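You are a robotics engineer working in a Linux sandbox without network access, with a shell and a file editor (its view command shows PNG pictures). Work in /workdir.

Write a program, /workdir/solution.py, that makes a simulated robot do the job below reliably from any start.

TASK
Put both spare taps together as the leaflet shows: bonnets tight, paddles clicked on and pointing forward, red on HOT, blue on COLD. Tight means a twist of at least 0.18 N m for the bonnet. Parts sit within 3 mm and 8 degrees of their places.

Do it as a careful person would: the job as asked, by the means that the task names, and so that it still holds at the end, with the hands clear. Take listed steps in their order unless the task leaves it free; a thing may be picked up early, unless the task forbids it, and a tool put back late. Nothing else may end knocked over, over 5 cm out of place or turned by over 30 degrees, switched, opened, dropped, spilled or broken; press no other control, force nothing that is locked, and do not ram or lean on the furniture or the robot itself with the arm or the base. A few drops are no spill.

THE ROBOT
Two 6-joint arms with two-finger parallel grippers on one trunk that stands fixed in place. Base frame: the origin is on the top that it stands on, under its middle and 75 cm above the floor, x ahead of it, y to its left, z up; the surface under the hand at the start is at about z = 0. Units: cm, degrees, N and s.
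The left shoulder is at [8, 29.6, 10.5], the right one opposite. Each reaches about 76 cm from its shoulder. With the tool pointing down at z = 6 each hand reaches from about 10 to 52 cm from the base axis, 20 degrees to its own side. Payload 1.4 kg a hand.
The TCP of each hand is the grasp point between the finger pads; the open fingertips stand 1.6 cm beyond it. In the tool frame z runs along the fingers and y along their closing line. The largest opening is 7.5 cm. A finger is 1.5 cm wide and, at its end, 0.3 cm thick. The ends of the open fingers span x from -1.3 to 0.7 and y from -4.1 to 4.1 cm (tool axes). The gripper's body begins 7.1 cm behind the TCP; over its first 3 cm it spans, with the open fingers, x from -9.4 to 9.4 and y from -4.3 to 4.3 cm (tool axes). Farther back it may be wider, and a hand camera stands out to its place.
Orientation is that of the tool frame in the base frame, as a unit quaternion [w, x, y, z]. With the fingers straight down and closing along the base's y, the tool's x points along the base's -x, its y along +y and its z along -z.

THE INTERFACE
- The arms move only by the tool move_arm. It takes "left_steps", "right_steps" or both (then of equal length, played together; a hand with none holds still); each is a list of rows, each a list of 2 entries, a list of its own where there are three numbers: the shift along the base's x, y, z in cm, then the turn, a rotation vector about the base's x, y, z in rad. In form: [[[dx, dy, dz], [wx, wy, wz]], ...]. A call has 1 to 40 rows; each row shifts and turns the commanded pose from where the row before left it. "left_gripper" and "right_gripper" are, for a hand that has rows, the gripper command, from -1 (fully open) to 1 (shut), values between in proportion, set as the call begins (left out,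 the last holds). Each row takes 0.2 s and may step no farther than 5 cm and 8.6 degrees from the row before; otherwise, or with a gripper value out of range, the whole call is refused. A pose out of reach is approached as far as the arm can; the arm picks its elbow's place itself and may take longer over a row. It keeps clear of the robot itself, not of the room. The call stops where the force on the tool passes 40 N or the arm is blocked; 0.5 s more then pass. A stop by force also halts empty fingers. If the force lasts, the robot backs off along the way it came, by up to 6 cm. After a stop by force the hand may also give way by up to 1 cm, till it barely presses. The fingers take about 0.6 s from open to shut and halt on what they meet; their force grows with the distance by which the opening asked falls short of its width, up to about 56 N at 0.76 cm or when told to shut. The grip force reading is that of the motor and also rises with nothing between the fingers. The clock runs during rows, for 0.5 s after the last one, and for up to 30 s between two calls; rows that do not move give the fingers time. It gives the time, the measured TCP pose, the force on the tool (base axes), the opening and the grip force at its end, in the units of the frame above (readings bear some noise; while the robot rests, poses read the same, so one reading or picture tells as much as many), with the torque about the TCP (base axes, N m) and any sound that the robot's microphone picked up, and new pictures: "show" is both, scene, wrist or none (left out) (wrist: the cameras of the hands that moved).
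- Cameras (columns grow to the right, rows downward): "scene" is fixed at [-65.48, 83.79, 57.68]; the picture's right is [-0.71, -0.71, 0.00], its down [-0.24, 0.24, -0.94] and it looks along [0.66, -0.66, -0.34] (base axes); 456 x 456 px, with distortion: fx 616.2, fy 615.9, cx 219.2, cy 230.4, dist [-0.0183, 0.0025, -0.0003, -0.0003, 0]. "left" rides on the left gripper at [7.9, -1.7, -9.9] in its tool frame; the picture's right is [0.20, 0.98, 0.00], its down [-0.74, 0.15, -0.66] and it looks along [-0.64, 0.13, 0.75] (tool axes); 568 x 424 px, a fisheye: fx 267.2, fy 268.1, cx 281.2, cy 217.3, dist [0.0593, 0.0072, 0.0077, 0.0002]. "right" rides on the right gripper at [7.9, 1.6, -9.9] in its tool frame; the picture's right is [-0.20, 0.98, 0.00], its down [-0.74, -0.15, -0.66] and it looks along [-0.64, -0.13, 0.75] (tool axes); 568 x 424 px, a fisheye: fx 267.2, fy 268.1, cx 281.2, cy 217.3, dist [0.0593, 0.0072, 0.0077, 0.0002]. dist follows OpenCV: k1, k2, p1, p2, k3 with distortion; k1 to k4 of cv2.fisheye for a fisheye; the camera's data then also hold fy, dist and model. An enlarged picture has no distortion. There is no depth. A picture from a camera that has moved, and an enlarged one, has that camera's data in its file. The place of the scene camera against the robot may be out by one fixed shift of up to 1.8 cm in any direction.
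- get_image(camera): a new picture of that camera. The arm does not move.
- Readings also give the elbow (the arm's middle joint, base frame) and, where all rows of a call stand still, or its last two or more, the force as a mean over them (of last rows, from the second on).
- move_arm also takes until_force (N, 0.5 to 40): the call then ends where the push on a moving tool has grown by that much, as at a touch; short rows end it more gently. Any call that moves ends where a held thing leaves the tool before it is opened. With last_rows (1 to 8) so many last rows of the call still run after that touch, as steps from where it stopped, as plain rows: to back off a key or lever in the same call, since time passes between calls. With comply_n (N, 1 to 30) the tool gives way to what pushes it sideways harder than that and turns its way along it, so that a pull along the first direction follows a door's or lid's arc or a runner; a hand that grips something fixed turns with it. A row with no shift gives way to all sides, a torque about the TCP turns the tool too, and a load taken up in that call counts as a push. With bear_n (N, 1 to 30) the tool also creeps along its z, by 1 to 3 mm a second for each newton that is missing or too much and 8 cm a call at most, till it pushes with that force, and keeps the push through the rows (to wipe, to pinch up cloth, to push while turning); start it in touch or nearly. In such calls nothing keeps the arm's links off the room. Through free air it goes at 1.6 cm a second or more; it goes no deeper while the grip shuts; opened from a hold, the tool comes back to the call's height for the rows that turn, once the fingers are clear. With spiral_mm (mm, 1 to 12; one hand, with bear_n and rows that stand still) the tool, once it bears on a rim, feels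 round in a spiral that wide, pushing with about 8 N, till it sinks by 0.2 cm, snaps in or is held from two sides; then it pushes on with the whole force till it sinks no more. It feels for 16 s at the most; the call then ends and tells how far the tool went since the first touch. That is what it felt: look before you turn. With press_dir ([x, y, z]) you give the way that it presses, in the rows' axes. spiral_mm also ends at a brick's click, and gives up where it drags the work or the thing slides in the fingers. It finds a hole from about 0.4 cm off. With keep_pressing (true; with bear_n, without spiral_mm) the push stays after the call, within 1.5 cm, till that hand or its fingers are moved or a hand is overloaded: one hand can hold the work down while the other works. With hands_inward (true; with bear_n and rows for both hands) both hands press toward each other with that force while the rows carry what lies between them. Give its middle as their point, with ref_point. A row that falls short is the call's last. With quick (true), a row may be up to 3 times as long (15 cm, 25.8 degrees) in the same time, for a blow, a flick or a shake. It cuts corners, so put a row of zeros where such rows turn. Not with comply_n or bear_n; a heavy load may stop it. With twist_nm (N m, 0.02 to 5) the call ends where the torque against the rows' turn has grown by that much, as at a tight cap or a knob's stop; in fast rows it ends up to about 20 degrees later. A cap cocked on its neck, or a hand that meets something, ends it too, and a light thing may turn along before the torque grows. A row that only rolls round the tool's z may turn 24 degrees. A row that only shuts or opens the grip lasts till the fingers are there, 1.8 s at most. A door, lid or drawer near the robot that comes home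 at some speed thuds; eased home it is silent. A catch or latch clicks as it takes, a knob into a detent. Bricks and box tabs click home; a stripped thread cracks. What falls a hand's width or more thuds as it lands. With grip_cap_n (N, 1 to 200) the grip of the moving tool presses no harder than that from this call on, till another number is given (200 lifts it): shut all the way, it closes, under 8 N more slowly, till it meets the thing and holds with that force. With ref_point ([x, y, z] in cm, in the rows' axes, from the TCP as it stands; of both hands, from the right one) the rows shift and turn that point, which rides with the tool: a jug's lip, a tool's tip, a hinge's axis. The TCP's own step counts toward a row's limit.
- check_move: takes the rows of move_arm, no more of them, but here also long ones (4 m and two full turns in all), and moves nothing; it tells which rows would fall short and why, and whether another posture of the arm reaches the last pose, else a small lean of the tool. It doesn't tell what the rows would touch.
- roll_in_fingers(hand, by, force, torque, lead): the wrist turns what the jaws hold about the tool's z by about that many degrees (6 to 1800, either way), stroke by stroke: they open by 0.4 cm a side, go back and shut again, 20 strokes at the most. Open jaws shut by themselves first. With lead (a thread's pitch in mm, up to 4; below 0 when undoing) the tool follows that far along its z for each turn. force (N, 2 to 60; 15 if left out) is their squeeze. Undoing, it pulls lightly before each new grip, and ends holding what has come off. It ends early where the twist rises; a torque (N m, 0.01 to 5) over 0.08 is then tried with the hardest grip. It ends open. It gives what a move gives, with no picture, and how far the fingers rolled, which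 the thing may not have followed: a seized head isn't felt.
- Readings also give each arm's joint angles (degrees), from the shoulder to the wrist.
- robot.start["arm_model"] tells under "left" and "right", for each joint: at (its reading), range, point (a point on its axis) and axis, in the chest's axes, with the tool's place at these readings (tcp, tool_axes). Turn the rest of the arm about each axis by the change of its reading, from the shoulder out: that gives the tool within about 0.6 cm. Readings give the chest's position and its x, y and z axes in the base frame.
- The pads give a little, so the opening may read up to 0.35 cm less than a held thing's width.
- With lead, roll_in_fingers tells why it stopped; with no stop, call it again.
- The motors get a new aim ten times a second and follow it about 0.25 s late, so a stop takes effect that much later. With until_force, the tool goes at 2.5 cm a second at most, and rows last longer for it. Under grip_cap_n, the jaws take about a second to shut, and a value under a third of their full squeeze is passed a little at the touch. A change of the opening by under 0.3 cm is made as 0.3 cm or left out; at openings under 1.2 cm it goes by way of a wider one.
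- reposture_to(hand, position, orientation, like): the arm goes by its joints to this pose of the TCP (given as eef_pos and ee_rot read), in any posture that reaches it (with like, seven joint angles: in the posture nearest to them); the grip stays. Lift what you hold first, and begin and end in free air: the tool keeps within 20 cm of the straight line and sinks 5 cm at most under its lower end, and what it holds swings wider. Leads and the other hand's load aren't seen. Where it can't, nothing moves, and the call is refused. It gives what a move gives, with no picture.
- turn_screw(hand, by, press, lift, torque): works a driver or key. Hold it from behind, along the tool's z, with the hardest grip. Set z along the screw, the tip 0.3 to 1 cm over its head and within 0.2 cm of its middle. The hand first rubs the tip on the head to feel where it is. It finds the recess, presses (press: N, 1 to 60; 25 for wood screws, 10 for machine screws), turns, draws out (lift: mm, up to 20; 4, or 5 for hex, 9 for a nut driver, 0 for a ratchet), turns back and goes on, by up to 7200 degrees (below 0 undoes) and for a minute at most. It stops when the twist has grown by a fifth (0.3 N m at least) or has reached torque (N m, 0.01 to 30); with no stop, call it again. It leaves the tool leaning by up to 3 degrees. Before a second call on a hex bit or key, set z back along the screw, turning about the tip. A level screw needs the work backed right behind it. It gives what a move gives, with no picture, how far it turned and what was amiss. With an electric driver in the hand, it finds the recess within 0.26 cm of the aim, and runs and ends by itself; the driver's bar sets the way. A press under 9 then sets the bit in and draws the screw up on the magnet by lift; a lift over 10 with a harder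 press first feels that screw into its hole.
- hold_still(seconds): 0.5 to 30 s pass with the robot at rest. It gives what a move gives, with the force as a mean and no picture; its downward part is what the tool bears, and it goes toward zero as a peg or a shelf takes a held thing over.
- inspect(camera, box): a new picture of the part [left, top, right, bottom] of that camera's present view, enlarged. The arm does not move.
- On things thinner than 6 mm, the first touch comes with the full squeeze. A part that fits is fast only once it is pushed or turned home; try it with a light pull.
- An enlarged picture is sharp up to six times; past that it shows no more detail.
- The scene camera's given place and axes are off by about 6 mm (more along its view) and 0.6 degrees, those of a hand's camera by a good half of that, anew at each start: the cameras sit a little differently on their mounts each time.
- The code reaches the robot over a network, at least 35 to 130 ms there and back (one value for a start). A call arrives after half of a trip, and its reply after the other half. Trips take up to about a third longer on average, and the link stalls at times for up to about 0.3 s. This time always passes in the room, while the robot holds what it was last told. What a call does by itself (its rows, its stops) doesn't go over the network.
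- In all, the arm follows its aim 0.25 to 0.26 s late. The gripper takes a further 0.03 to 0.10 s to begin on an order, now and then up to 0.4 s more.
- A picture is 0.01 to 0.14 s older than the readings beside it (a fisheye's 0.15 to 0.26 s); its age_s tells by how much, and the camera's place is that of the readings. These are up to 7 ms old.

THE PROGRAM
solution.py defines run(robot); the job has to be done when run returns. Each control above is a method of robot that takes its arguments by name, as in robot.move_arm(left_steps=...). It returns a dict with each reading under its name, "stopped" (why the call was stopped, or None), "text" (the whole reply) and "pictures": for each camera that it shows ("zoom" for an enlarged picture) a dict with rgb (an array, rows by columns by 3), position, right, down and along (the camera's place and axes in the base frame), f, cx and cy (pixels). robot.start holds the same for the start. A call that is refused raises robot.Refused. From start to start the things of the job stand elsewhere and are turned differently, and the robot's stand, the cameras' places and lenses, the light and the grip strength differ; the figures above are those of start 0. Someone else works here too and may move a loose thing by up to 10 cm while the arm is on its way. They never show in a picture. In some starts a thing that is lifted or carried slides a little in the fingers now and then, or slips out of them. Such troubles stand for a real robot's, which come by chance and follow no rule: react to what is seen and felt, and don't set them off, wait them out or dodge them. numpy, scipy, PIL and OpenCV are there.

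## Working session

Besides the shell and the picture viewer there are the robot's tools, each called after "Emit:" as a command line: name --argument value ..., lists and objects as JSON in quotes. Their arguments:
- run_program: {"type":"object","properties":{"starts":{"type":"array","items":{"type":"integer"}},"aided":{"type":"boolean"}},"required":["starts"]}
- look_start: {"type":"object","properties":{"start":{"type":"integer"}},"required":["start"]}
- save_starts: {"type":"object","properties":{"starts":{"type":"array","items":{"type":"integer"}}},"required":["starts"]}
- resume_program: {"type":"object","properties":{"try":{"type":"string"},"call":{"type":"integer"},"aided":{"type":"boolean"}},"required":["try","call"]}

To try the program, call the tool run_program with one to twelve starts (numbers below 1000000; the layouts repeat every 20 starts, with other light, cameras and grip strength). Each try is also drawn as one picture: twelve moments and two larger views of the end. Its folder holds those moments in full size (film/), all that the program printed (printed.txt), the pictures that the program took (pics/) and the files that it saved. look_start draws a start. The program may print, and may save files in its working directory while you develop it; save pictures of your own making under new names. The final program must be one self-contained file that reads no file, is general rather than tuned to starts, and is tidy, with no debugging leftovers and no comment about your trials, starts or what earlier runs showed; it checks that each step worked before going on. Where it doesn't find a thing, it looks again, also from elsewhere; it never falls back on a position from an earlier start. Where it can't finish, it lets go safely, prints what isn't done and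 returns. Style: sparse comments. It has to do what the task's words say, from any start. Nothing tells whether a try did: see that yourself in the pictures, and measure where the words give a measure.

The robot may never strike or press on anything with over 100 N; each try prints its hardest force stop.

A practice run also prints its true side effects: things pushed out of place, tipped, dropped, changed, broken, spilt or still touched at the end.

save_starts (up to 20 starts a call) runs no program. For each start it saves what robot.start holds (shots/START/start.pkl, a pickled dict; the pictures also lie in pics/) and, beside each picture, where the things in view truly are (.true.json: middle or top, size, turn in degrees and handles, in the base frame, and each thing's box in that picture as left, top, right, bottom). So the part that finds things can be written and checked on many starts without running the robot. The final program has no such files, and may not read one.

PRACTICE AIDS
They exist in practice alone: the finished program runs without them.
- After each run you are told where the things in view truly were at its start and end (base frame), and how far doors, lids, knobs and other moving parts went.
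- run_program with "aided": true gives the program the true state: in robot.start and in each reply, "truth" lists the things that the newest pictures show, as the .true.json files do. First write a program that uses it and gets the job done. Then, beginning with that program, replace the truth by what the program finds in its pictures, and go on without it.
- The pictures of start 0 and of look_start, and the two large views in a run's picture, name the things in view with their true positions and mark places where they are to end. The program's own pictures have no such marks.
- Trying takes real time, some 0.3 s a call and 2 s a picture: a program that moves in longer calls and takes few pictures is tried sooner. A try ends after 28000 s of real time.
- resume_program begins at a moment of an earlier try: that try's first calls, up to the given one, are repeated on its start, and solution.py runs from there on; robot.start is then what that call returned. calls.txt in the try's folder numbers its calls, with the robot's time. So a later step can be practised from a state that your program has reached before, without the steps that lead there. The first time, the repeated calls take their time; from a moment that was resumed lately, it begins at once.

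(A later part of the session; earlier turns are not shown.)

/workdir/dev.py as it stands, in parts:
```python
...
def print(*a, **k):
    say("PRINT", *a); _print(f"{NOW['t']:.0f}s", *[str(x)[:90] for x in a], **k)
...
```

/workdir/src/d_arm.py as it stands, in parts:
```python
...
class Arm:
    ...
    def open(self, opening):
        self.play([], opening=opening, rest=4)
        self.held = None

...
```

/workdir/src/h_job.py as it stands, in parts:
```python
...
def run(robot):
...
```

```bash
cd /workdir && cat lib.py t37.py fake.py t35.py ov.py calls.py; ls runs | tail -30; du -sh runs; df -h /workdir | tail -1
```

```text
from tools import *
import glob
for f in sorted(glob.glob('/workdir/src/[a-z]_*.py')): exec(compile(open(f).read(),f,'exec'))
from mt import mont
def overlay(v,items,k=1,gam=.7):
    im=(255*(v.rgb[...,::-1]/255.)**gam).astype(np.uint8)
    im=cv2.resize(im,None,fx=k,fy=k,interpolation=cv2.INTER_CUBIC) if k!=1 else im.copy()
    for it in items:
        shape,T=it[:2]; _,uv,n=v.outline(shape,T,*it[2:])
        for p in uv: cv2.circle(im,tuple(np.round(((p+.5)*k-.5)*16).astype(int)),12,(0,255,255),-1,cv2.LINE_AA,4)
    return im
class FakeRobot:
    def __init__(s,start): s.start=start
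class Log(list):
    def __init__(s,run):
        d=glob.glob(f'/workdir/runs/{run}*')[0] if not run.startswith('/') else run
        s.dir=d; super().__init__(pickle.load(open(d+'/log.pkl','rb')))
    def pic(s,i,key=None):
        ps=s[i][2]['pictures']; p=dict(ps[key] if key else list(ps.values())[0])
        if 'at' in p:
            with open(s.dir+'/blob.bin','rb') as f: f.seek(p['at'][0]); p['png']=np.frombuffer(f.read(p['at'][1]),np.uint8)
        if 'rgb' not in p: p['rgb']=cv2.imdecode(p['png'],1)
        return p
    def view(s,i):
        m=s[i][2]['view']; v=View(s.pic(i),m['T'].copy(),placed(m['tool'],hand_solids(m['opening']))); v.tool=m['tool']; v.meta=m; v.index=i; return v
    def views(s): return [i for i,e in enumerate(s) if 'view' in e[2]]
    def notes(s,tag=None): return [(i,e[1]) for i,e in enumerate(s) if e[0]=='note' and (tag is None or e[1]['tag']==tag)]
    def start(s):
        r=dict(s[0][2]); r['pictures']={k:s.pic(0,k) for k in r['pictures']}; return r
def bgr(v,gam=.7): return (255*(v.rgb[...,::-1]/255.)**gam).astype(np.uint8)
def tag(im,t):
    im=np.ascontiguousarray(im); cv2.putText(im,str(t),(4,20),0,.7,(0,255,255),2); return im
def truths(L,upto=None):
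    out={}
    for e in L[:upto]:
        t=e[2].get('truth') or []
        if isinstance(t,dict): t=sum((v['things'] if isinstance(v,dict) else v for v in t.values()),[])
        for th in t:
            l=out.setdefault(th['name'],[])
            if not any(norm(np.array(o['centre'])-th['centre'])<1 for o in l): l.append(th)
    return out
class Replay:
    class Refused(Exception): pass
    def __init__(s,L): s.L=L; s.i=0; s.start=L.start()
    def __getattr__(s,name):
        def call(**k):
            s.i+=1
            while s.L[s.i][0] in ('note',): s.i+=1
            assert s.L[s.i][0]==name,(s.i,name,s.L[s.i][0])
            r=dict(s.L[s.i][2]); r['pictures']={key:s.L.pic(s.i,key) for key in r['pictures']}; return r
        return call
class _Cal:
    def __init__(s,p): s.place=p
    board=Calibration.board
def scene_of(st):
    sc=Scene(_Cal(st['place'])); sc.holder_on_board=st['hob']; sc.fitted={n:[KINDS[k] for k in l] for n,l in st['fitted'].items()}
    for p in st['things']:
        t=Thing(KINDS[p[0]],p[1],p[2],p[3]); t.trust,t.misses=p[4:]; sc.things.append(t)
    return sc
from lib import *
import sys,types,time
np.set_printoptions(precision=1,suppress=True,linewidth=200)
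def tr(L,i):
    t=L[i][2].get('truth') or []
    if isinstance(t,dict): t=sum((v['things'] if isinstance(v,dict) else v for v in t.values()),[])
    return t
E={}; t0=time.time()
for run in sys.argv[2:]:
  L=Log(run); TR=truths(L); hy=TR['tap holder'][0]['centre']; held=None; tap=None; prev=None
  for i in L.views():
    m=L[i][2]['view']; d=dict(m['drawn'])
    if not m['held']: held=None; tap=None; prev=(i,m,d); continue
    k=m['held'][0]; K=KINDS[k]
    if k not in d or len([1 for n,_ in m['drawn'] if n!='tap'])>1 or norm((inv(m['tool'])@d[k])[:3,3])>6: continue
    v=L.view(i); sc=scene_of(m['state']); lifted=held is not None; blocks=()
    if not lifted:
        H=m['held'][1].copy()
        if k in prev[2]: p=apply(inv(v.tool)@prev[2][k],K.middle)-apply(H,K.middle); H=shifted(H,p*[1,0,1])
        held=Thing(K,H)
    name='HOT' if (v.tool[1,3]>sc.holder[1,3]) else 'COLD'
    inmouth='tap' not in d and tap is not None and norm((d[k]-tap)[:2,3])<1
    if inmouth: blocks=sc.mouth(name,tap)
    arm=types.SimpleNamespace(pose=v.tool,held=held,opening=m['opening'])
    ok=find_held(v,arm,lifted,blocks); T=v.tool@held.T; mid=apply(T,K.middle)
    if 'tap' in d:
        tap=find_tap(v,sc,name,shifted(d['tap'],-d['tap'][2,3]*UP),placed(T,K.shape.solids))
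        if tap is None: print(run,i,'no tap'); continue
    elif not inmouth:
        tap=None
        if not ok: print(run,i,k,'not seen')
        continue
    c=min((x for x in tr(L,i) if x['name']==k),key=lambda x:norm(np.array(x['centre'])-mid),default=None)
    if c is None: continue
    ax=np.array([hy[0]-.215,hy[1]+5*(1 if name=='HOT' else -1),0])
    e=((mid-tap[:3,3])-(np.array(c['centre'])-ax))@tool_turn(yaw_of(v.tool))*10; tilt=angle(T[:3,2],UP)/DEG
    if not ok or sys.argv[1]=='v' or norm(e[:2])>2 or abs(tilt-c['tilt'])>3: print(run[-3:],i,k[-6:],'mouth' if inmouth else '',ok,'sc %.2f'%held.score,e,'tilt %.0f'%tilt,c['tilt'],flush=True)
    E.setdefault((k[-6:],inmouth),[]).append(np.r_[e,tap[2,3]*10])
for k,e in E.items(): print(k,len(e),np.mean(e,0),np.std(e,0))
print(time.time()-t0)
from lib import *
from lay import layout
np.set_printoptions(precision=2,suppress=True,linewidth=200)
class Fake:
    class Refused(Exception): pass
    def __init__(s,n):
        s.start=pickle.load(open(f'/workdir/shots/{n}/start.pkl','rb')); s.state={k:v for k,v in s.start.items()}; s.t=0
        lk=Link(s); s.m={h:Arm(lk,h) for h in SIDE}; s.lk=lk
        for a in s.m.values(): a.x[:]=0
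        s.checks=0
    def move_arm(s,**k):
        for h,a in s.m.items():
            if h+'_steps' in k:
                T=a.read_pose
                for d,w in k[h+'_steps']:
                    assert norm(d)<=5 and norm(w)<=8.6*DEG
                    T=pose(turn(w)@T[:3,:3],T[:3,3]+d); s.t+=.2
                q=a.solve(T)
                j=np.zeros(7); j[JOINTS]=q/DEG
                s.lk.last.update({h+'_joint angles':j,h+'_eef_pos':T[:3,3],h+'_ee_rot':np.roll(Rotation.from_matrix(T[:3,:3]).as_quat(),1)})
                if h+'_gripper' in k: s.lk.last[h+'_opening']=(1-k[h+'_gripper'])*3.75
        s.t+=.6; s.lk.last['time_s']=round(s.t,1)
        return dict(s.lk.last,stopped=None,text='')
    def check_move(s,**k):
        s.checks+=1
        for h,a in s.m.items():
            if h+'_steps' in k:
                T=a.read_pose; assert len(k[h+'_steps'])<=40
                for d,w in k[h+'_steps']:
                    T=pose(turn(w)@T[:3,:3],T[:3,3]+d)
                    c=apply(T,(7.9,-1.6*a.side,-9.95))-a.base; w=apply(T,(-4.4,0,-16.6))-a.base; u=unit(w*[1,1,0])
                    if c@u<9.2 and abs(np.cross(u,c)[2])<5.5 and c[2]<22 or np.hypot(*c[:2])<6.5: return dict(text="body")
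        return dict(text='every row is in reach')
    def inspect(s,camera,box): return dict(s.lk.last,pictures={'zoom':s.start['pictures'][camera]})
    def get_image(s,camera): return dict(s.lk.last,pictures={camera:s.start['pictures'][camera]})
def job_at(run,upto,L=None):
    L=L or Log(run); f=Fake(0); f.start=L.start(); f.lk=Link(f); f.m={h:Arm(f.lk,h) for h in SIDE}
    job=Job(f); arms={a.name:a for a in job.arms}
    for i,(n,k,r) in enumerate(L[:upto+1]):
        if n in('note','refused','check_move','start'): continue
        for lk in (job.link,f.lk): lk.last.update({a:b for a,b in r.items() if a not in('pictures','view')})
        m=r.get('view')
        if m:
            a=arms[m['arm']]; a.x[:len(m['x'])]=m['x']; a.held=m['held'] and Thing(KINDS[m['held'][0]],m['held'][1])
            if m['state']: st=m['state']
    for a in f.m.values(): a.x[:]=0
    sc=scene_of(st); job.calibration.place=st['place']; job.scene.things=sc.things; job.scene.fitted=sc.fitted; job.scene.holder_on_board=st['hob']
    return job
from fake import *
import time,sys
run,idx,name=sys.argv[1],int(sys.argv[2]),sys.argv[3]+' paddle'
job=job_at(run,idx)
for a in job.arms: a.held=None
K=KINDS[name]; th=[t for t in job.scene.things if t.kind is K]
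for t in job.scene.things: print(t.kind.name,t.middle,round(angle(t.T[:3,2],UP)/DEG),round(heading(t.T[:3,0])/DEG),round(t.score,2))
t=max(th,key=lambda t:t.trust); P=Plan(job.scene,job.arms,K,job.lacking(K),t); print(len(P.spots),job.lacking(K),'hub',t.T[:3,3],job.scene.board[:2,3])
for a in job.arms:
  for G,held,cost in holds(t,[]):
    own=clearance(apply(held.T,K.skin),finger_sweep(K.width+.05,K.gape))
    c=a.polar(G)
    if c[1]>50: continue
    tips=apply(G,np.vstack([FINGERTIP+[0,y*K.gape/2,0] for y in (1,-1)]))
    f=P.fitting(a,held)
    print(a.name,'r %.0f roll %.0f pitch %.0f'%(c[1],c[3]/DEG,pitch_of(G)/DEG),'strain %.1f own %.2f squeeze %.1f'%(P.strain(a,G),own,P.squeeze(a,G,HOVER)),'tips %.2f'%(tips[:,2]-job.scene.floor(tips)).min(),'hover',a.reaches(shifted(G,HOVER*UP)),'room %.2f'%job.scene.room(a,G,P.points,P.fingers),'spares',P.strain(a,G)<99 and P.spared(Step(0,a,G,held)),'fit',f and round(f.cost,1), 'q',a.angles(G)/DEG)
from lib import *
import sys
# ov.py RUN NCOL WIDTH idx...   (idx with suffix r = raw)
L=Log(sys.argv[1]); ims=[]
for a in sys.argv[4:]:
    i=int(a.rstrip('r')); v=L.view(i)
    items=[] if a.endswith('r') else [(TAP if n=='tap' else KINDS[n].shape,T) for n,T in v.meta['drawn']]
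    ims.append(tag(overlay(v,items),i))
mont(ims,'v/a.png',int(sys.argv[2]),int(sys.argv[3]))
from lib import *
import sys
np.set_printoptions(precision=2,suppress=True,linewidth=200)
L=Log(sys.argv[1])
for i in range(int(sys.argv[2]),int(sys.argv[3])+1):
    n,k,r=L[i]
    if n!='move_arm': print(i,n); continue
    h='left' if 'left_steps' in k else 'right'; rows=np.array(k[h+'_steps'])
    print(i,h[0],'t',r['time_s'],'n',len(rows),'d',rows[:,0].sum(0),'w',rows[:,1].sum(0)/DEG,{a.split('_')[-1] if 'gripper' in a else a:round(b,2) for a,b in k.items() if 'steps' not in a},'->',r[h+'_eef_pos'],'F',r[h+'_contact_force'],'M',r[h+'_wrist_torque'],'o',r[h+'_opening'],r[h+'_finger_force'],(r['stopped'] or '')[11:int(sys.argv[4]) if len(sys.argv)>4 else 20],r.get('heard') or '')
005_start0
005_start1
006_start4
007_start4
008_start1
008_start4
009_start24
010_start24
011_start24
012_start24
013_start24
014_start24
015_start24
016_start20
016_start23
016_start32
016_start34
016_start38
016_start39
017_start103
017_start117
018_start117
019_start200
019_start201
019_start202
019_start204
019_start206
019_start212
019_start214
019_start218
2.7G	runs
/dev/vda        252G  4.2G   77G   6% /
```

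```bash
cd /workdir && for r in 200 201 202 204; do echo == $r; grep -n -m3 -A12 "close" runs/019_start$r/trace.txt | cut -c1-200 | head -34; done; cat exp/f1.py
```

```text
== 200
44:[60 c60 97s]   close 1.71 2.90 F [0.8, -0.7, 0.6]
45-[61 c61 97s]   held 61 True 0.80 open 1.71 mid [0.01 0.01 1.56] moved [-0.3   0.11  0.01] [-0.02  0.26  0.12]
46-[62 c62 99s]  insert left cost 0.6 G [28.19  6.61  8.92] yaw -47 pitch 0 HOT
47-[64 c64 102s]   board 64 left True 0.92 208 moved mm/deg [-0.15  0.41 -0.52] [-0.12 -0.12  0.07]
48-[65 c65 102s]   held 65 True 0.78 open 1.71 mid [0.01 0.01 1.56] moved [-0. -0. -0.] [-0.  0. -0.]
49-[65 c65 102s]   tap 65 HOT moved [0.52 0.22 0.18] part [ 0.12 -0.01 92.62] lean [-0.14  0.38]
50-[68 c68 106s]   held 68 True 0.80 open 1.71 mid [0.01 0.01 1.56] moved [ 0. -0.  0.] [ 0. -0. -0.]
51-[68 c68 106s]   tap 68 HOT moved [-0.24 -0.36 -0.18] part [-0.22  0.35 74.63] lean [0.12 0.13]
52-[69 c69 108s]   lower left 0.01 z 8.83 F [0.0, 0.0, 0.3]
53-[70 c70 108s]   held 70 True 0.70 open 1.71 mid [ 0.04 -0.01  1.47] moved [ 0.37 -0.21 -0.88] [ 0.41  6.99 -0.3 ]
54-[73 c73 112s]   tap 73 HOT moved [ 0.04 -0.11  0.14] part None lean None
55-[73 c73 112s]   on_tap 73 (array([-0.01, -0.02,  4.66]), 0.88, 'lean', 0, 'yaw', 0.0)
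56-[73 c73 112s] ==== insist fit ['seal cup']
--
71:[91 c91 135s]   close 1.67 3.30 F [1.1, -0.7, -0.4]
72-[92 c92 135s]   held 92 True 0.80 open 1.67 mid [-0.06 -0.02  1.6 ] moved [-0.58 -0.25 -0.12] [-0.13 -0.29 -0.09]
73-[93 c93 137s]  insert right cost 1.5 G [28.1  -3.42  8.95] yaw 65 pitch -0 COLD
74-[96 c96 141s]   board 96 right True 0.90 201 moved mm/deg [ 0.29 -0.85  0.36] [ 0.11 -0.    0.05]
75-[97 c97 141s]   held 97 True 0.65 open 1.67 mid [-0.06 -0.02  1.6 ] moved [ 0. -0. -0.] [-0. -0.  0.]
76-[97 c97 141s]   tap 97 COLD moved [0.21 0.48 0.3 ] part [-0.37 -1.56 89.01] lean [-0.2   0.18]
77-[99 c99 144s]   held 99 True 0.63 open 1.67 mid [-0.06 -0.02  1.6 ] moved [ 0.  0. -0.] [ 0. -0. -0.]
78-[99 c99 144s]   tap 99 COLD moved [-0.45  0.35 -0.27] part [ 0.24  0.01 76.01] lean [-0.17 -0.06]
79-[100 c100 146s]   stop/heard: stopped in row 2 (right hand): the force on the tool changed by as muc None
80-[100 c100 146s]   lower left 0.20 z 9.02 F [-1.4, -0.5, 0.1]
81-[101 c101 146s]   held 101 False 0.32 open 1.67 mid [-0.06 -0.02  1.6 ] moved [0. 0. 0.] [0. 0. 0.]
82-[104 c104 150s]   tap 104 COLD moved [ 0.18  0.24 -0.04] part None lean None
83-[104 c104 150s]   on_tap 104 None
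== 201
42:[56 c56 85s]   close 1.46 7.50 F [0.6, 0.3, 3.4]
43-[57 c57 85s]   held 57 True 0.78 open 1.46 mid [-0.11  0.03  1.67] moved [-0.93  0.3  -0.16] [-0.78  0.07 -0.29]
44-[58 c58 87s]  insert left cost 0.1 G [28.06  6.89  9.03] yaw -47 pitch 0 HOT
45-[60 c60 90s]   board 60 left True 0.94 210 moved mm/deg [-0.09  0.1  -0.36] [-0.09 -0.02  0.1 ]
46-[61 c61 90s]   held 61 True 0.80 open 1.46 mid [-0.1   0.03  1.78] moved [0.07 0.03 1.08] [-0.06 -0.51 -0.1 ]
47-[61 c61 90s]   tap 61 HOT moved [0.52 0.31 0.32] part [-1.2  -0.73 91.84] lean [-0.85  0.68]
48-[64 c64 94s]   held 64 True 0.81 open 1.46 mid [-0.1   0.03  1.78] moved [-0.  0. -0.] [ 0. -0. -0.]
49-[64 c64 94s]   tap 64 HOT moved [ 0.02 -0.39  0.21] part [-0.19  0.32 74.6 ] lean [0.23 0.22]
50-[65 c65 96s]   stop/heard: stopped in row 2 (left hand): the force on the tool changed by as much None
51-[66 c66 98s]   stop/heard: stopped in row 1 (left hand): the force on the tool changed by as much None
52-[66 c66 98s]   lower left 0.31 z 9.27 F [-0.1, 0.3, -0.8]
53-[67 c67 98s]   held 67 True 0.77 open 1.50 mid [-0.04  0.02  1.72] moved [ 0.56 -0.13 -0.57] [0.52 5.2  0.36]
54-[70 c70 102s]   tap 70 HOT moved [-0.58 -0.85  0.82] part None lean None
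--
64:[83 c83 119s]   close 1.66 3.00 F [-0.3, -0.6, -0.3]
65-[84 c84 119s]   held 84 True 0.76 open 1.66 mid [-0.06 -0.02  1.76] moved [-0.51 -0.24 -0.04] [ 0.12  0.32 -0.16]
66-[85 c85 121s]  insert right cost 0.5 G [28.05 -3.23  9.12] yaw 50 pitch 0 COLD
67-[88 c88 124s]   board 88 right True 0.93 205 moved mm/deg [ 0.13 -0.71  1.61] [ 0.27  0.13 -0.12]
68-[89 c89 124s]   held 89 True 0.76 open 1.66 mid [-0.06 -0.02  1.76] moved [ 0. -0. -0.] [-0.  0.  0.]
69-[89 c89 124s]   tap 89 COLD moved [0.11 0.33 0.16] part [ 1.96 -0.35 89.33] lean [-0.12 -0.02]
70-[92 c92 128s]   held 92 True 0.76 open 1.66 mid [-0.06 -0.02  1.76] moved [ 0.  0. -0.] [-0. -0.  0.]
71-[92 c92 128s]   tap 92 COLD moved [-0.85  1.55  0.36] part [ 0.84 -1.13 74.61] lean [-0.12 -0.01]
72-[94 c94 130s]   held 94 True 0.75 open 1.66 mid [-0.06 -0.02  1.76] moved [ 0. -0. -0.] [ 0. -0.  0.]
73-[94 c94 130s]   tap 94 COLD moved [-0.27  0.4   0.45] part [-0.   -0.23 74.5 ] lean [-0.12 -0.02]
74-[95 c95 132s]   stop/heard: stopped in row 2 (right hand): the force on the tool changed by as muc None
75-[96 c96 133s]   lower left 0.31 z 9.27 F [0.4, 1.2, 2.8]
76-[97 c97 133s]   held 97 True 0.50 open 1.68 mid [ 0.15 -0.01  1.39] moved [ 2.17  0.09 -3.7 ] [ 0.12 20.34 -0.17]
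--
108:[131 c131 181s]   close 1.63 3.20 F [0.1, 0.0, 0.0]
109-[132 c132 181s]   held 132 True 0.69 open 1.63 mid [-0.22 -0.03  1.67] moved [-2.1  -0.28 -0.19] [ 0.05 -0.13 -0.01]
110-[133 c133 183s]  insert right cost 0.8 G [27.99 -3.37  9.03] yaw 65 pitch -0 COLD
111-[135 c135 186s]   board 135 right True 0.93 198 moved mm/deg [ 0.49 -1.46  0.48] [0.15 0.01 0.23]
112-[136 c136 186s]   held 136 True 0.63 open 1.63 mid [-0.22 -0.03  1.67] moved [0. 0. 0.] [-0.  0.  0.]
113-[136 c136 186s]   tap 136 COLD moved [0.04 0.27 0.24] part [ 0.27 -1.39 91.86] lean [-0.45 -0.36]
== 202
45:[56 c56 81s]   close 1.44 8.50 F [1.5, 1.0, 2.4]
46-[57 c57 81s]   held 57 True 0.60 open 1.44 mid [ 0.05 -0.02  1.72] moved [-0.16 -0.17 -0.14] [-0.17 -0.28 -0.55]
47-[58 c58 82s]  insert right cost 0.0 G [ 28.36 -13.08   9.07] yaw 36 pitch -0 COLD
48-[60 c60 86s]   board 60 right True 0.82 213 moved mm/deg [ 0.13 -0.42 -0.28] [ 0.27 -0.   -0.18]
49-[61 c61 86s]   held 61 True 0.69 open 1.48 mid [ 0.05 -0.02  1.72] moved [-0.  0.  0.] [0. 0. 0.]
50-[61 c61 86s]   tap 61 COLD moved [0.17 0.38 0.32] part [-0.13  1.06 92.83] lean [ 0.51 -0.3 ]
51-[64 c64 90s]   held 64 True 0.69 open 1.48 mid [ 0.05 -0.02  1.72] moved [ 0.  0. -0.] [ 0. -0. -0.]
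52-[64 c64 90s]   tap 64 COLD moved [-0.24  0.9   0.19] part [ 0.   -0.33 74.83] lean [-0.34 -0.34]
53-[65 c65 92s]   stop/heard: stopped in row 2 (right hand): the force on the tool changed by as muc None
54-[66 c66 93s]   stop/heard: stopped in row 1 (right hand): the force on the tool changed by as muc None
55-[66 c66 93s]   lower left 0.39 z 9.28 F [-0.8, -0.5, -0.9]
56-[67 c67 93s]   held 67 True 0.68 open 1.48 mid [ 0.11 -0.02  1.63] moved [ 0.57 -0.07 -0.88] [ 0.29  5.28 -0.17]
57-[70 c70 97s]   tap 70 COLD moved [-0.35  0.46  0.41] part None lean None
--
67:[78 c78 113s]   close 1.64 3.30 F [0.8, -0.7, 0.3]
68-[79 c79 113s]   held 79 True 0.74 open 1.64 mid [-0.11 -0.04  1.62] moved [-0.83 -0.37 -0.14] [ 0.19 -0.34  0.22]
69-[80 c80 115s]  insert right cost 0.8 G [28.4  -3.19  8.98] yaw 49 pitch -0 HOT
70-[83 c83 123s]   board 83 right True 0.86 167 moved mm/deg [-0.2  -1.82 -1.33] [ 0.43 -0.36  0.19]
71-[84 c84 123s]   held 84 True 0.67 open 1.64 mid [-0.11 -0.04  1.62] moved [-0.  0.  0.] [-0. -0.  0.]
72-[84 c84 123s]   tap 84 HOT moved [-0.02  0.09  0.41] part [ 3.01 -0.49 91.86] lean [-0.96 -0.5 ]
73-[88 c88 127s]   held 88 True 0.68 open 1.64 mid [-0.11 -0.04  1.62] moved [0. 0. 0.] [-0.  0.  0.]
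74-[88 c88 127s]   tap 88 HOT moved [ 1.03 -0.47  0.59] part [-1.06  0.26 74.72] lean [0.19 0.01]
75-[90 c90 129s]   held 90 True 0.67 open 1.64 mid [-0.11 -0.04  1.62] moved [ 0. -0.  0.] [-0.  0. -0.]
76-[90 c90 129s]   tap 90 HOT moved [ 0.01 -0.1   0.87] part [-0.27  0.96 73.98] lean [-0.07 -0.23]
77-[92 c92 131s]   held 92 True 0.68 open 1.64 mid [-0.11 -0.04  1.62] moved [-0.  0. -0.] [ 0.  0. -0.]
78-[92 c92 131s]   tap 92 HOT moved [ 0.3  -0.33  0.67] part [ 0.27  1.56 76.  ] lean [-0.13 -0.38]
79-[94 c94 133s]   held 94 True 0.68 open 1.64 mid [-0.11 -0.04  1.62] moved [ 0. -0.  0.] [ 0. -0.  0.]
--
100:[114 c114 164s]   close 1.68 2.90 F [0.7, 0.0, 0.3]
101-[115 c115 164s]   held 115 True 0.68 open 1.68 mid [-0.17 -0.05  1.77] moved [-1.31 -0.49 -0.14] [ 0.28 -0.85 -0.13]
102-[116 c116 166s]  insert right cost 1.2 G [28.39 -3.24  9.12] yaw 64 pitch -1 HOT
103-[118 c118 169s]   board 118 right True 0.89 165 moved mm/deg [-0.23  0.14 -0.76] [ 0.28 -0.11 -0.1 ]
104-[119 c119 169s]   held 119 True 0.58 open 1.68 mid [-0.17 -0.05  1.77] moved [-0.  0. -0.] [ 0. -0. -0.]
105-[119 c119 169s]   tap 119 HOT moved [0.02 0.02 0.43] part [ 0.45  1.25 93.68] lean [-0.65 -0.49]
== 204
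50:[65 c65 92s]   close 1.62 2.80 F [0.2, 1.5, -0.4]
51-[66 c66 92s]   held 66 True 0.66 open 1.62 mid [ 0.02 -0.02  1.69] moved [-0.65 -0.22 -0.17] [-0.07 -0.69 -0.14]
52-[67 c67 94s]  insert right cost 0.0 G [ 28.1  -12.71   9.04] yaw 39 pitch -1 COLD
53-[69 c69 97s]   board 69 right True 0.90 218 moved mm/deg [-0.84  0.76 -0.42] [ 0.24 -0.04 -0.18]
54-[70 c70 97s]   held 70 True 0.74 open 1.62 mid [ 0.02 -0.02  1.69] moved [ 0. -0. -0.] [ 0.  0. -0.]
55-[70 c70 97s]   tap 70 COLD moved [0.02 0.32 0.29] part [-0.61  1.89 90.62] lean [-0.18 -0.33]
56-[73 c73 101s]   held 73 True 0.78 open 1.62 mid [ 0.04 -0.05  1.65] moved [ 0.23 -0.26 -0.38] [ 0.6  -0.32 -0.04]
57-[73 c73 101s]   tap 73 COLD moved [-0.05 -0.   -0.09] part [-0.26 -0.68 76.3 ] lean [-0.69 -0.04]
58-[75 c75 103s]   held 75 True 0.77 open 1.62 mid [ 0.04 -0.05  1.65] moved [ 0.  0. -0.] [ 0.  0. -0.]
59-[75 c75 103s]   tap 75 COLD moved [-0.32 -0.16 -0.04] part [ 0.83 -0.   73.26] lean [-0.    0.44]
60-[77 c77 104s]   held 77 True 0.78 open 1.62 mid [ 0.04 -0.05  1.65] moved [-0. -0. -0.] [-0.  0. -0.]
61-[77 c77 104s]   tap 77 COLD moved [-0.24  0.16  0.58] part [ 1.15 -0.14 73.9 ] lean [0.08 0.22]
62-[79 c79 106s]   held 79 True 0.78 open 1.62 mid [ 0.04 -0.05  1.65] moved [-0.  0. -0.] [-0.  0.  0.]
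--
106:[122 c122 162s]   close 1.68 2.20 F [0.5, -1.1, 0.3]
107-[123 c123 162s]   held 123 True 0.77 open 1.68 mid [ 0.01 -0.02  1.67] moved [-0.31 -0.21 -0.06] [-0.43 -0.26 -0.31]
108-[124 c124 164s]  insert right cost 0.3 G [ 28.07 -12.72   9.02] yaw 54 pitch -0 COLD
109-[126 c126 167s]   board 126 right True 0.89 208 moved mm/deg [-0.64  0.77  0.03] [ 0.09 -0.17 -0.1 ]
110-[127 c127 167s]   held 127 True 0.73 open 1.68 mid [ 0.01 -0.02  1.67] moved [-0. -0.  0.] [-0.  0.  0.]
111-[127 c127 167s]   tap 127 COLD moved [0.03 0.29 0.22] part [ 0.08  1.55 91.81] lean [-0.07 -0.3 ]
112-[131 c131 172s]   held 131 True 0.76 open 1.68 mid [ 0.01 -0.02  1.67] moved [-0.  0. -0.] [0. 0. 0.]
113-[131 c131 172s]   tap 131 COLD moved [ 0.99  0.51 -0.29] part [-0.13 -0.09 75.46] lean [ 0.04 -0.  ]
114-[132 c132 174s]   lower left 0.16 z 8.98 F [0.4, 1.1, 0.2]
115-[133 c133 174s]   held 133 True 0.72 open 1.68 mid [ 0.01 -0.02  1.67] moved [0. 0. 0.] [ 0. -0. -0.]
116-[136 c136 178s]   tap 136 COLD moved [-0.29  0.52  0.1 ] part None lean None
117-[136 c136 178s]   on_tap 136 (array([ 0.03, -0.03,  4.73]), 0.85, 'lean', 1, 'yaw', -0.0)
118-[136 c136 178s] ==== insist fit ['seal cup']
--
127:[146 c146 192s]   close 1.65 3.90 F [-0.6, -0.1, 0.3]
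128-[147 c147 192s]   held 147 True 0.82 open 1.65 mid [ 0.23 -0.03  1.68] moved [-0.71 -0.28  0.1 ] [-0.22 -0.22 -0.19]
129-[148 c148 194s]  insert right cost 1.4 G [27.74 -2.9   9.03] yaw 52 pitch 15 HOT
130-[150 c150 198s]   board 150 right True 0.89 137 moved mm/deg [-0.13 -0.68 -1.05] [ 0.22  0.03 -0.03]
131-[151 c151 198s]   held 151 True 0.72 open 1.65 mid [ 0.23 -0.03  1.68] moved [-0. -0.  0.] [-0.  0. -0.]
132-[151 c151 198s]   tap 151 HOT moved [-0.12 -0.05  0.22] part [ 0.07  0.41 91.77] lean [-0.39 -0.45]
def run(robot):
    job = resume(robot, "/workdir/runs/017_start117/ck125.pkl"); job.link.last.update({k: v for k, v in robot.start.items() if k != "pictures"})
    a = job.arms[0]; tap = job.scene.tap("COLD")
    def show(t, r):
        _print(t, r["time_s"], a.pose[:3, 3], a.reading("contact_force"), a.reading("finger_force"), r["stopped"], [l for l in r["text"].split("\n") if "spiral" in l or "felt" in l or "sank" in l or "sink" in l])
    def truth():
        a.zoom(apply(tap, 8 * UP), 2.6); _print([(t["centre"], t["tilt"]) for t in job.link.last["truth"] if t["name"] == "valve stem"])
    truth(); start = a.pose
    for force, off in ((15, (0, 0)), (15, (-0.15, 0.05)), (50, (0.15, 0.1)), (50, (0.0, -0.2)), (50, (-0.25, 0))):
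        if off != (0, 0):
            a.move(a.line(shifted(start, 0.7 * UP))); a.close(force); a.move(a.line(shifted(start, (*off, 0.7)))); a.lower([shifted(start, (*off, -1.2))]); truth()
        r = a.play([], rest=3, bear_n=8, spiral_mm=4); show("spiral", r)
        if off == (0, 0): _print(r["text"][:700])
        truth()
```

```bash
cd /workdir && for r in 202 204 212 214; do echo == $r; grep -n "snap\|pop" runs/019_start$r/trace.txt | cut -c1-200; done; python3 - <<'E'
import re,subprocess
for r in ('202','204','212'):
    for l in open(f'/workdir/runs/019_start{r}/trace.txt'):
        if 'snap' in l:
            i=int(l[1:].split()[0]); print(r); print(subprocess.run(['python3','calls.py','019_start'+r,str(i-2),str(i+3)],capture_output=True,text=True).stdout)
E
```

```text
== 202
362:[492 c492 804s]   stop/heard: stopped in row 7 (right hand): the force on the tool changed by as muc snap
398:[536 c536 883s]   stop/heard: stopped in row 5 (right hand): the force on the tool changed by as muc snap
== 204
365:[503 c503 818s]   stop/heard: stopped in row 6 (right hand): the force on the tool changed by as muc snap
366:[504 c504 820s]   stop/heard: stopped in row 4 (right hand): the force on the tool changed by as muc pop
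401:[547 c547 912s]   stop/heard: stopped in row 6 (right hand): the force on the tool changed by as muc snap
== 212
381:[488 c488 829s]   stop/heard: stopped in row 5 (right hand): the force on the tool changed by as muc snap
419:[533 c533 905s]   stop/heard: stopped in row 5 (right hand): the force on the tool changed by as muc snap
420:[534 c534 907s]   stop/heard: stopped in row 4 (right hand): the force on the tool changed by as muc pop
== 214
333:[445 c445 796s]   stop/heard: stopped in row 4 (right hand): the force on the tool changed by as muc snap
334:[446 c446 797s]   stop/heard: stopped in row 4 (right hand): the force on the tool changed by as muc pop
354:[468 c468 840s]   stop/heard: stopped in row 5 (right hand): the force on the tool changed by as muc snap
355:[469 c469 841s]   stop/heard: stopped in row 4 (right hand): the force on the tool changed by as muc pop
202

202
534 r t 879.6 n 1 d [ 0.01 -0.07 -0.76] w [ 0.26  0.17 -0.15] {'until_force': 4} -> [28.3, -13.32, 10.72] F [1.5, 0.7, -0.2] M [-0.03, 0.01, 0.03] o 1.68 52.0  
535 inspect
536 r t 882.7 n 7 d [-0.  -0.  -2.1] w [ 0.01 -0.01  0.  ] {'until_force': 20} -> [28.26, -13.16, 10.54] F [0.5, -0.2, 3.6] M [0.02, -0.02, -0.03] o 1.68 51.9 row 5 (ri snap
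537 r t 884.0 n 6 d [0.  0.  1.2] w [-0.01  0.01  0.  ] {'until_force': 10} -> [28.3, -13.26, 10.56] F [0.6, -0.4, 2.0] M [-0.03, -0.08, 0.02] o 1.68 52.3 row 3 (ri 
538 r t 885.6 n 4 d [0 0 0] w [0. 0. 0.] {'gripper': 0.17} -> [28.32, -13.25, 10.55] F [-0.5, -0.6, -0.3] M [-0.01, 0.03, 0.02] o 3.08 0.1  
539 r t 886.8 n 3 d [0.  0.  2.5] w [-0.02  0.02 -0.  ] {} -> [28.37, -13.27, 12.85] F [-0.3, -0.2, -1.6] M [-0.01, 0.02, 0.05] o 3.08 0.0  

204
501 r t 815.2 n 1 d [-0.06  0.03 -0.84] w [0.03 0.11 0.05] {'until_force': 4} -> [27.59, -1.66, 11.02] F [-0.3, -0.4, -0.7] M [-0.01, -0.01, -0.04] o 1.68 49.1  
502 inspect
503 r t 818.1 n 7 d [-0.01 -0.01 -2.11] w [ 0.01 -0.   -0.  ] {'until_force': 20} -> [27.51, -1.68, 10.71] F [-0.3, -2.6, 0.6] M [0.07, 0.16, 0.0] o 1.68 48.6 row 6 (ri snap
504 r t 819.6 n 6 d [ 0.  -0.   1.2] w [-0.01  0.   -0.  ] {'until_force': 10} -> [27.62, -1.65, 10.88] F [1.9, 0.8, 4.1] M [0.0, -0.03, -0.03] o 1.68 49.0 row 4 (ri pop
505 r t 821.2 n 4 d [0 0 0] w [0. 0. 0.] {'gripper': 0.17} -> [27.52, -1.69, 10.74] F [1.0, 0.8, 0.3] M [0.0, -0.03, 0.01] o 3.08 0.0  
506 r t 822.4 n 3 d [0.  0.  2.5] w [-0.01  0.01 -0.  ] {} -> [27.48, -1.66, 13.27] F [-0.6, -0.7, -1.4] M [0.04, -0.02, 0.03] o 3.08 0.1  

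204

212

212
531 r t 902.3 n 1 d [-0.1  -0.01 -0.83] w [-0.09  0.03  0.2 ] {'until_force': 4} -> [28.16, -17.93, 10.66] F [0.4, -0.2, 2.6] M [0.02, -0.05, 0.02] o 1.67 53.8  
532 inspect
533 r t 905.4 n 7 d [-0.01 -0.   -2.11] w [ 0.   -0.01  0.  ] {'until_force': 20} -> [28.17, -17.92, 10.45] F [-2.2, -1.7, 2.7] M [0.1, -0.17, 0.03] o 1.67 54.1 row 5 (ri snap
534 r t 906.8 n 6 d [0.  0.  1.2] w [-0.  0. -0.] {'until_force': 10} -> [28.2, -17.93, 10.61] F [1.7, 1.0, 4.4] M [0.02, -0.04, 0.0] o 1.67 53.8 row 4 (ri pop
535 r t 908.9 n 4 d [0 0 0] w [0. 0. 0.] {'gripper': 0.17} -> [28.21, -17.93, 10.63] F [0.8, -0.1, -0.5] M [-0.02, -0.01, 0.01] o 3.07 0.0  
536 r t 910.1 n 3 d [0.01 0.   2.51] w [-0.01  0.01  0.  ] {} -> [28.13, -18.0, 12.84] F [0.9, 0.6, -0.6] M [-0.01, -0.02, 0.04] o 3.07 0.1  
```

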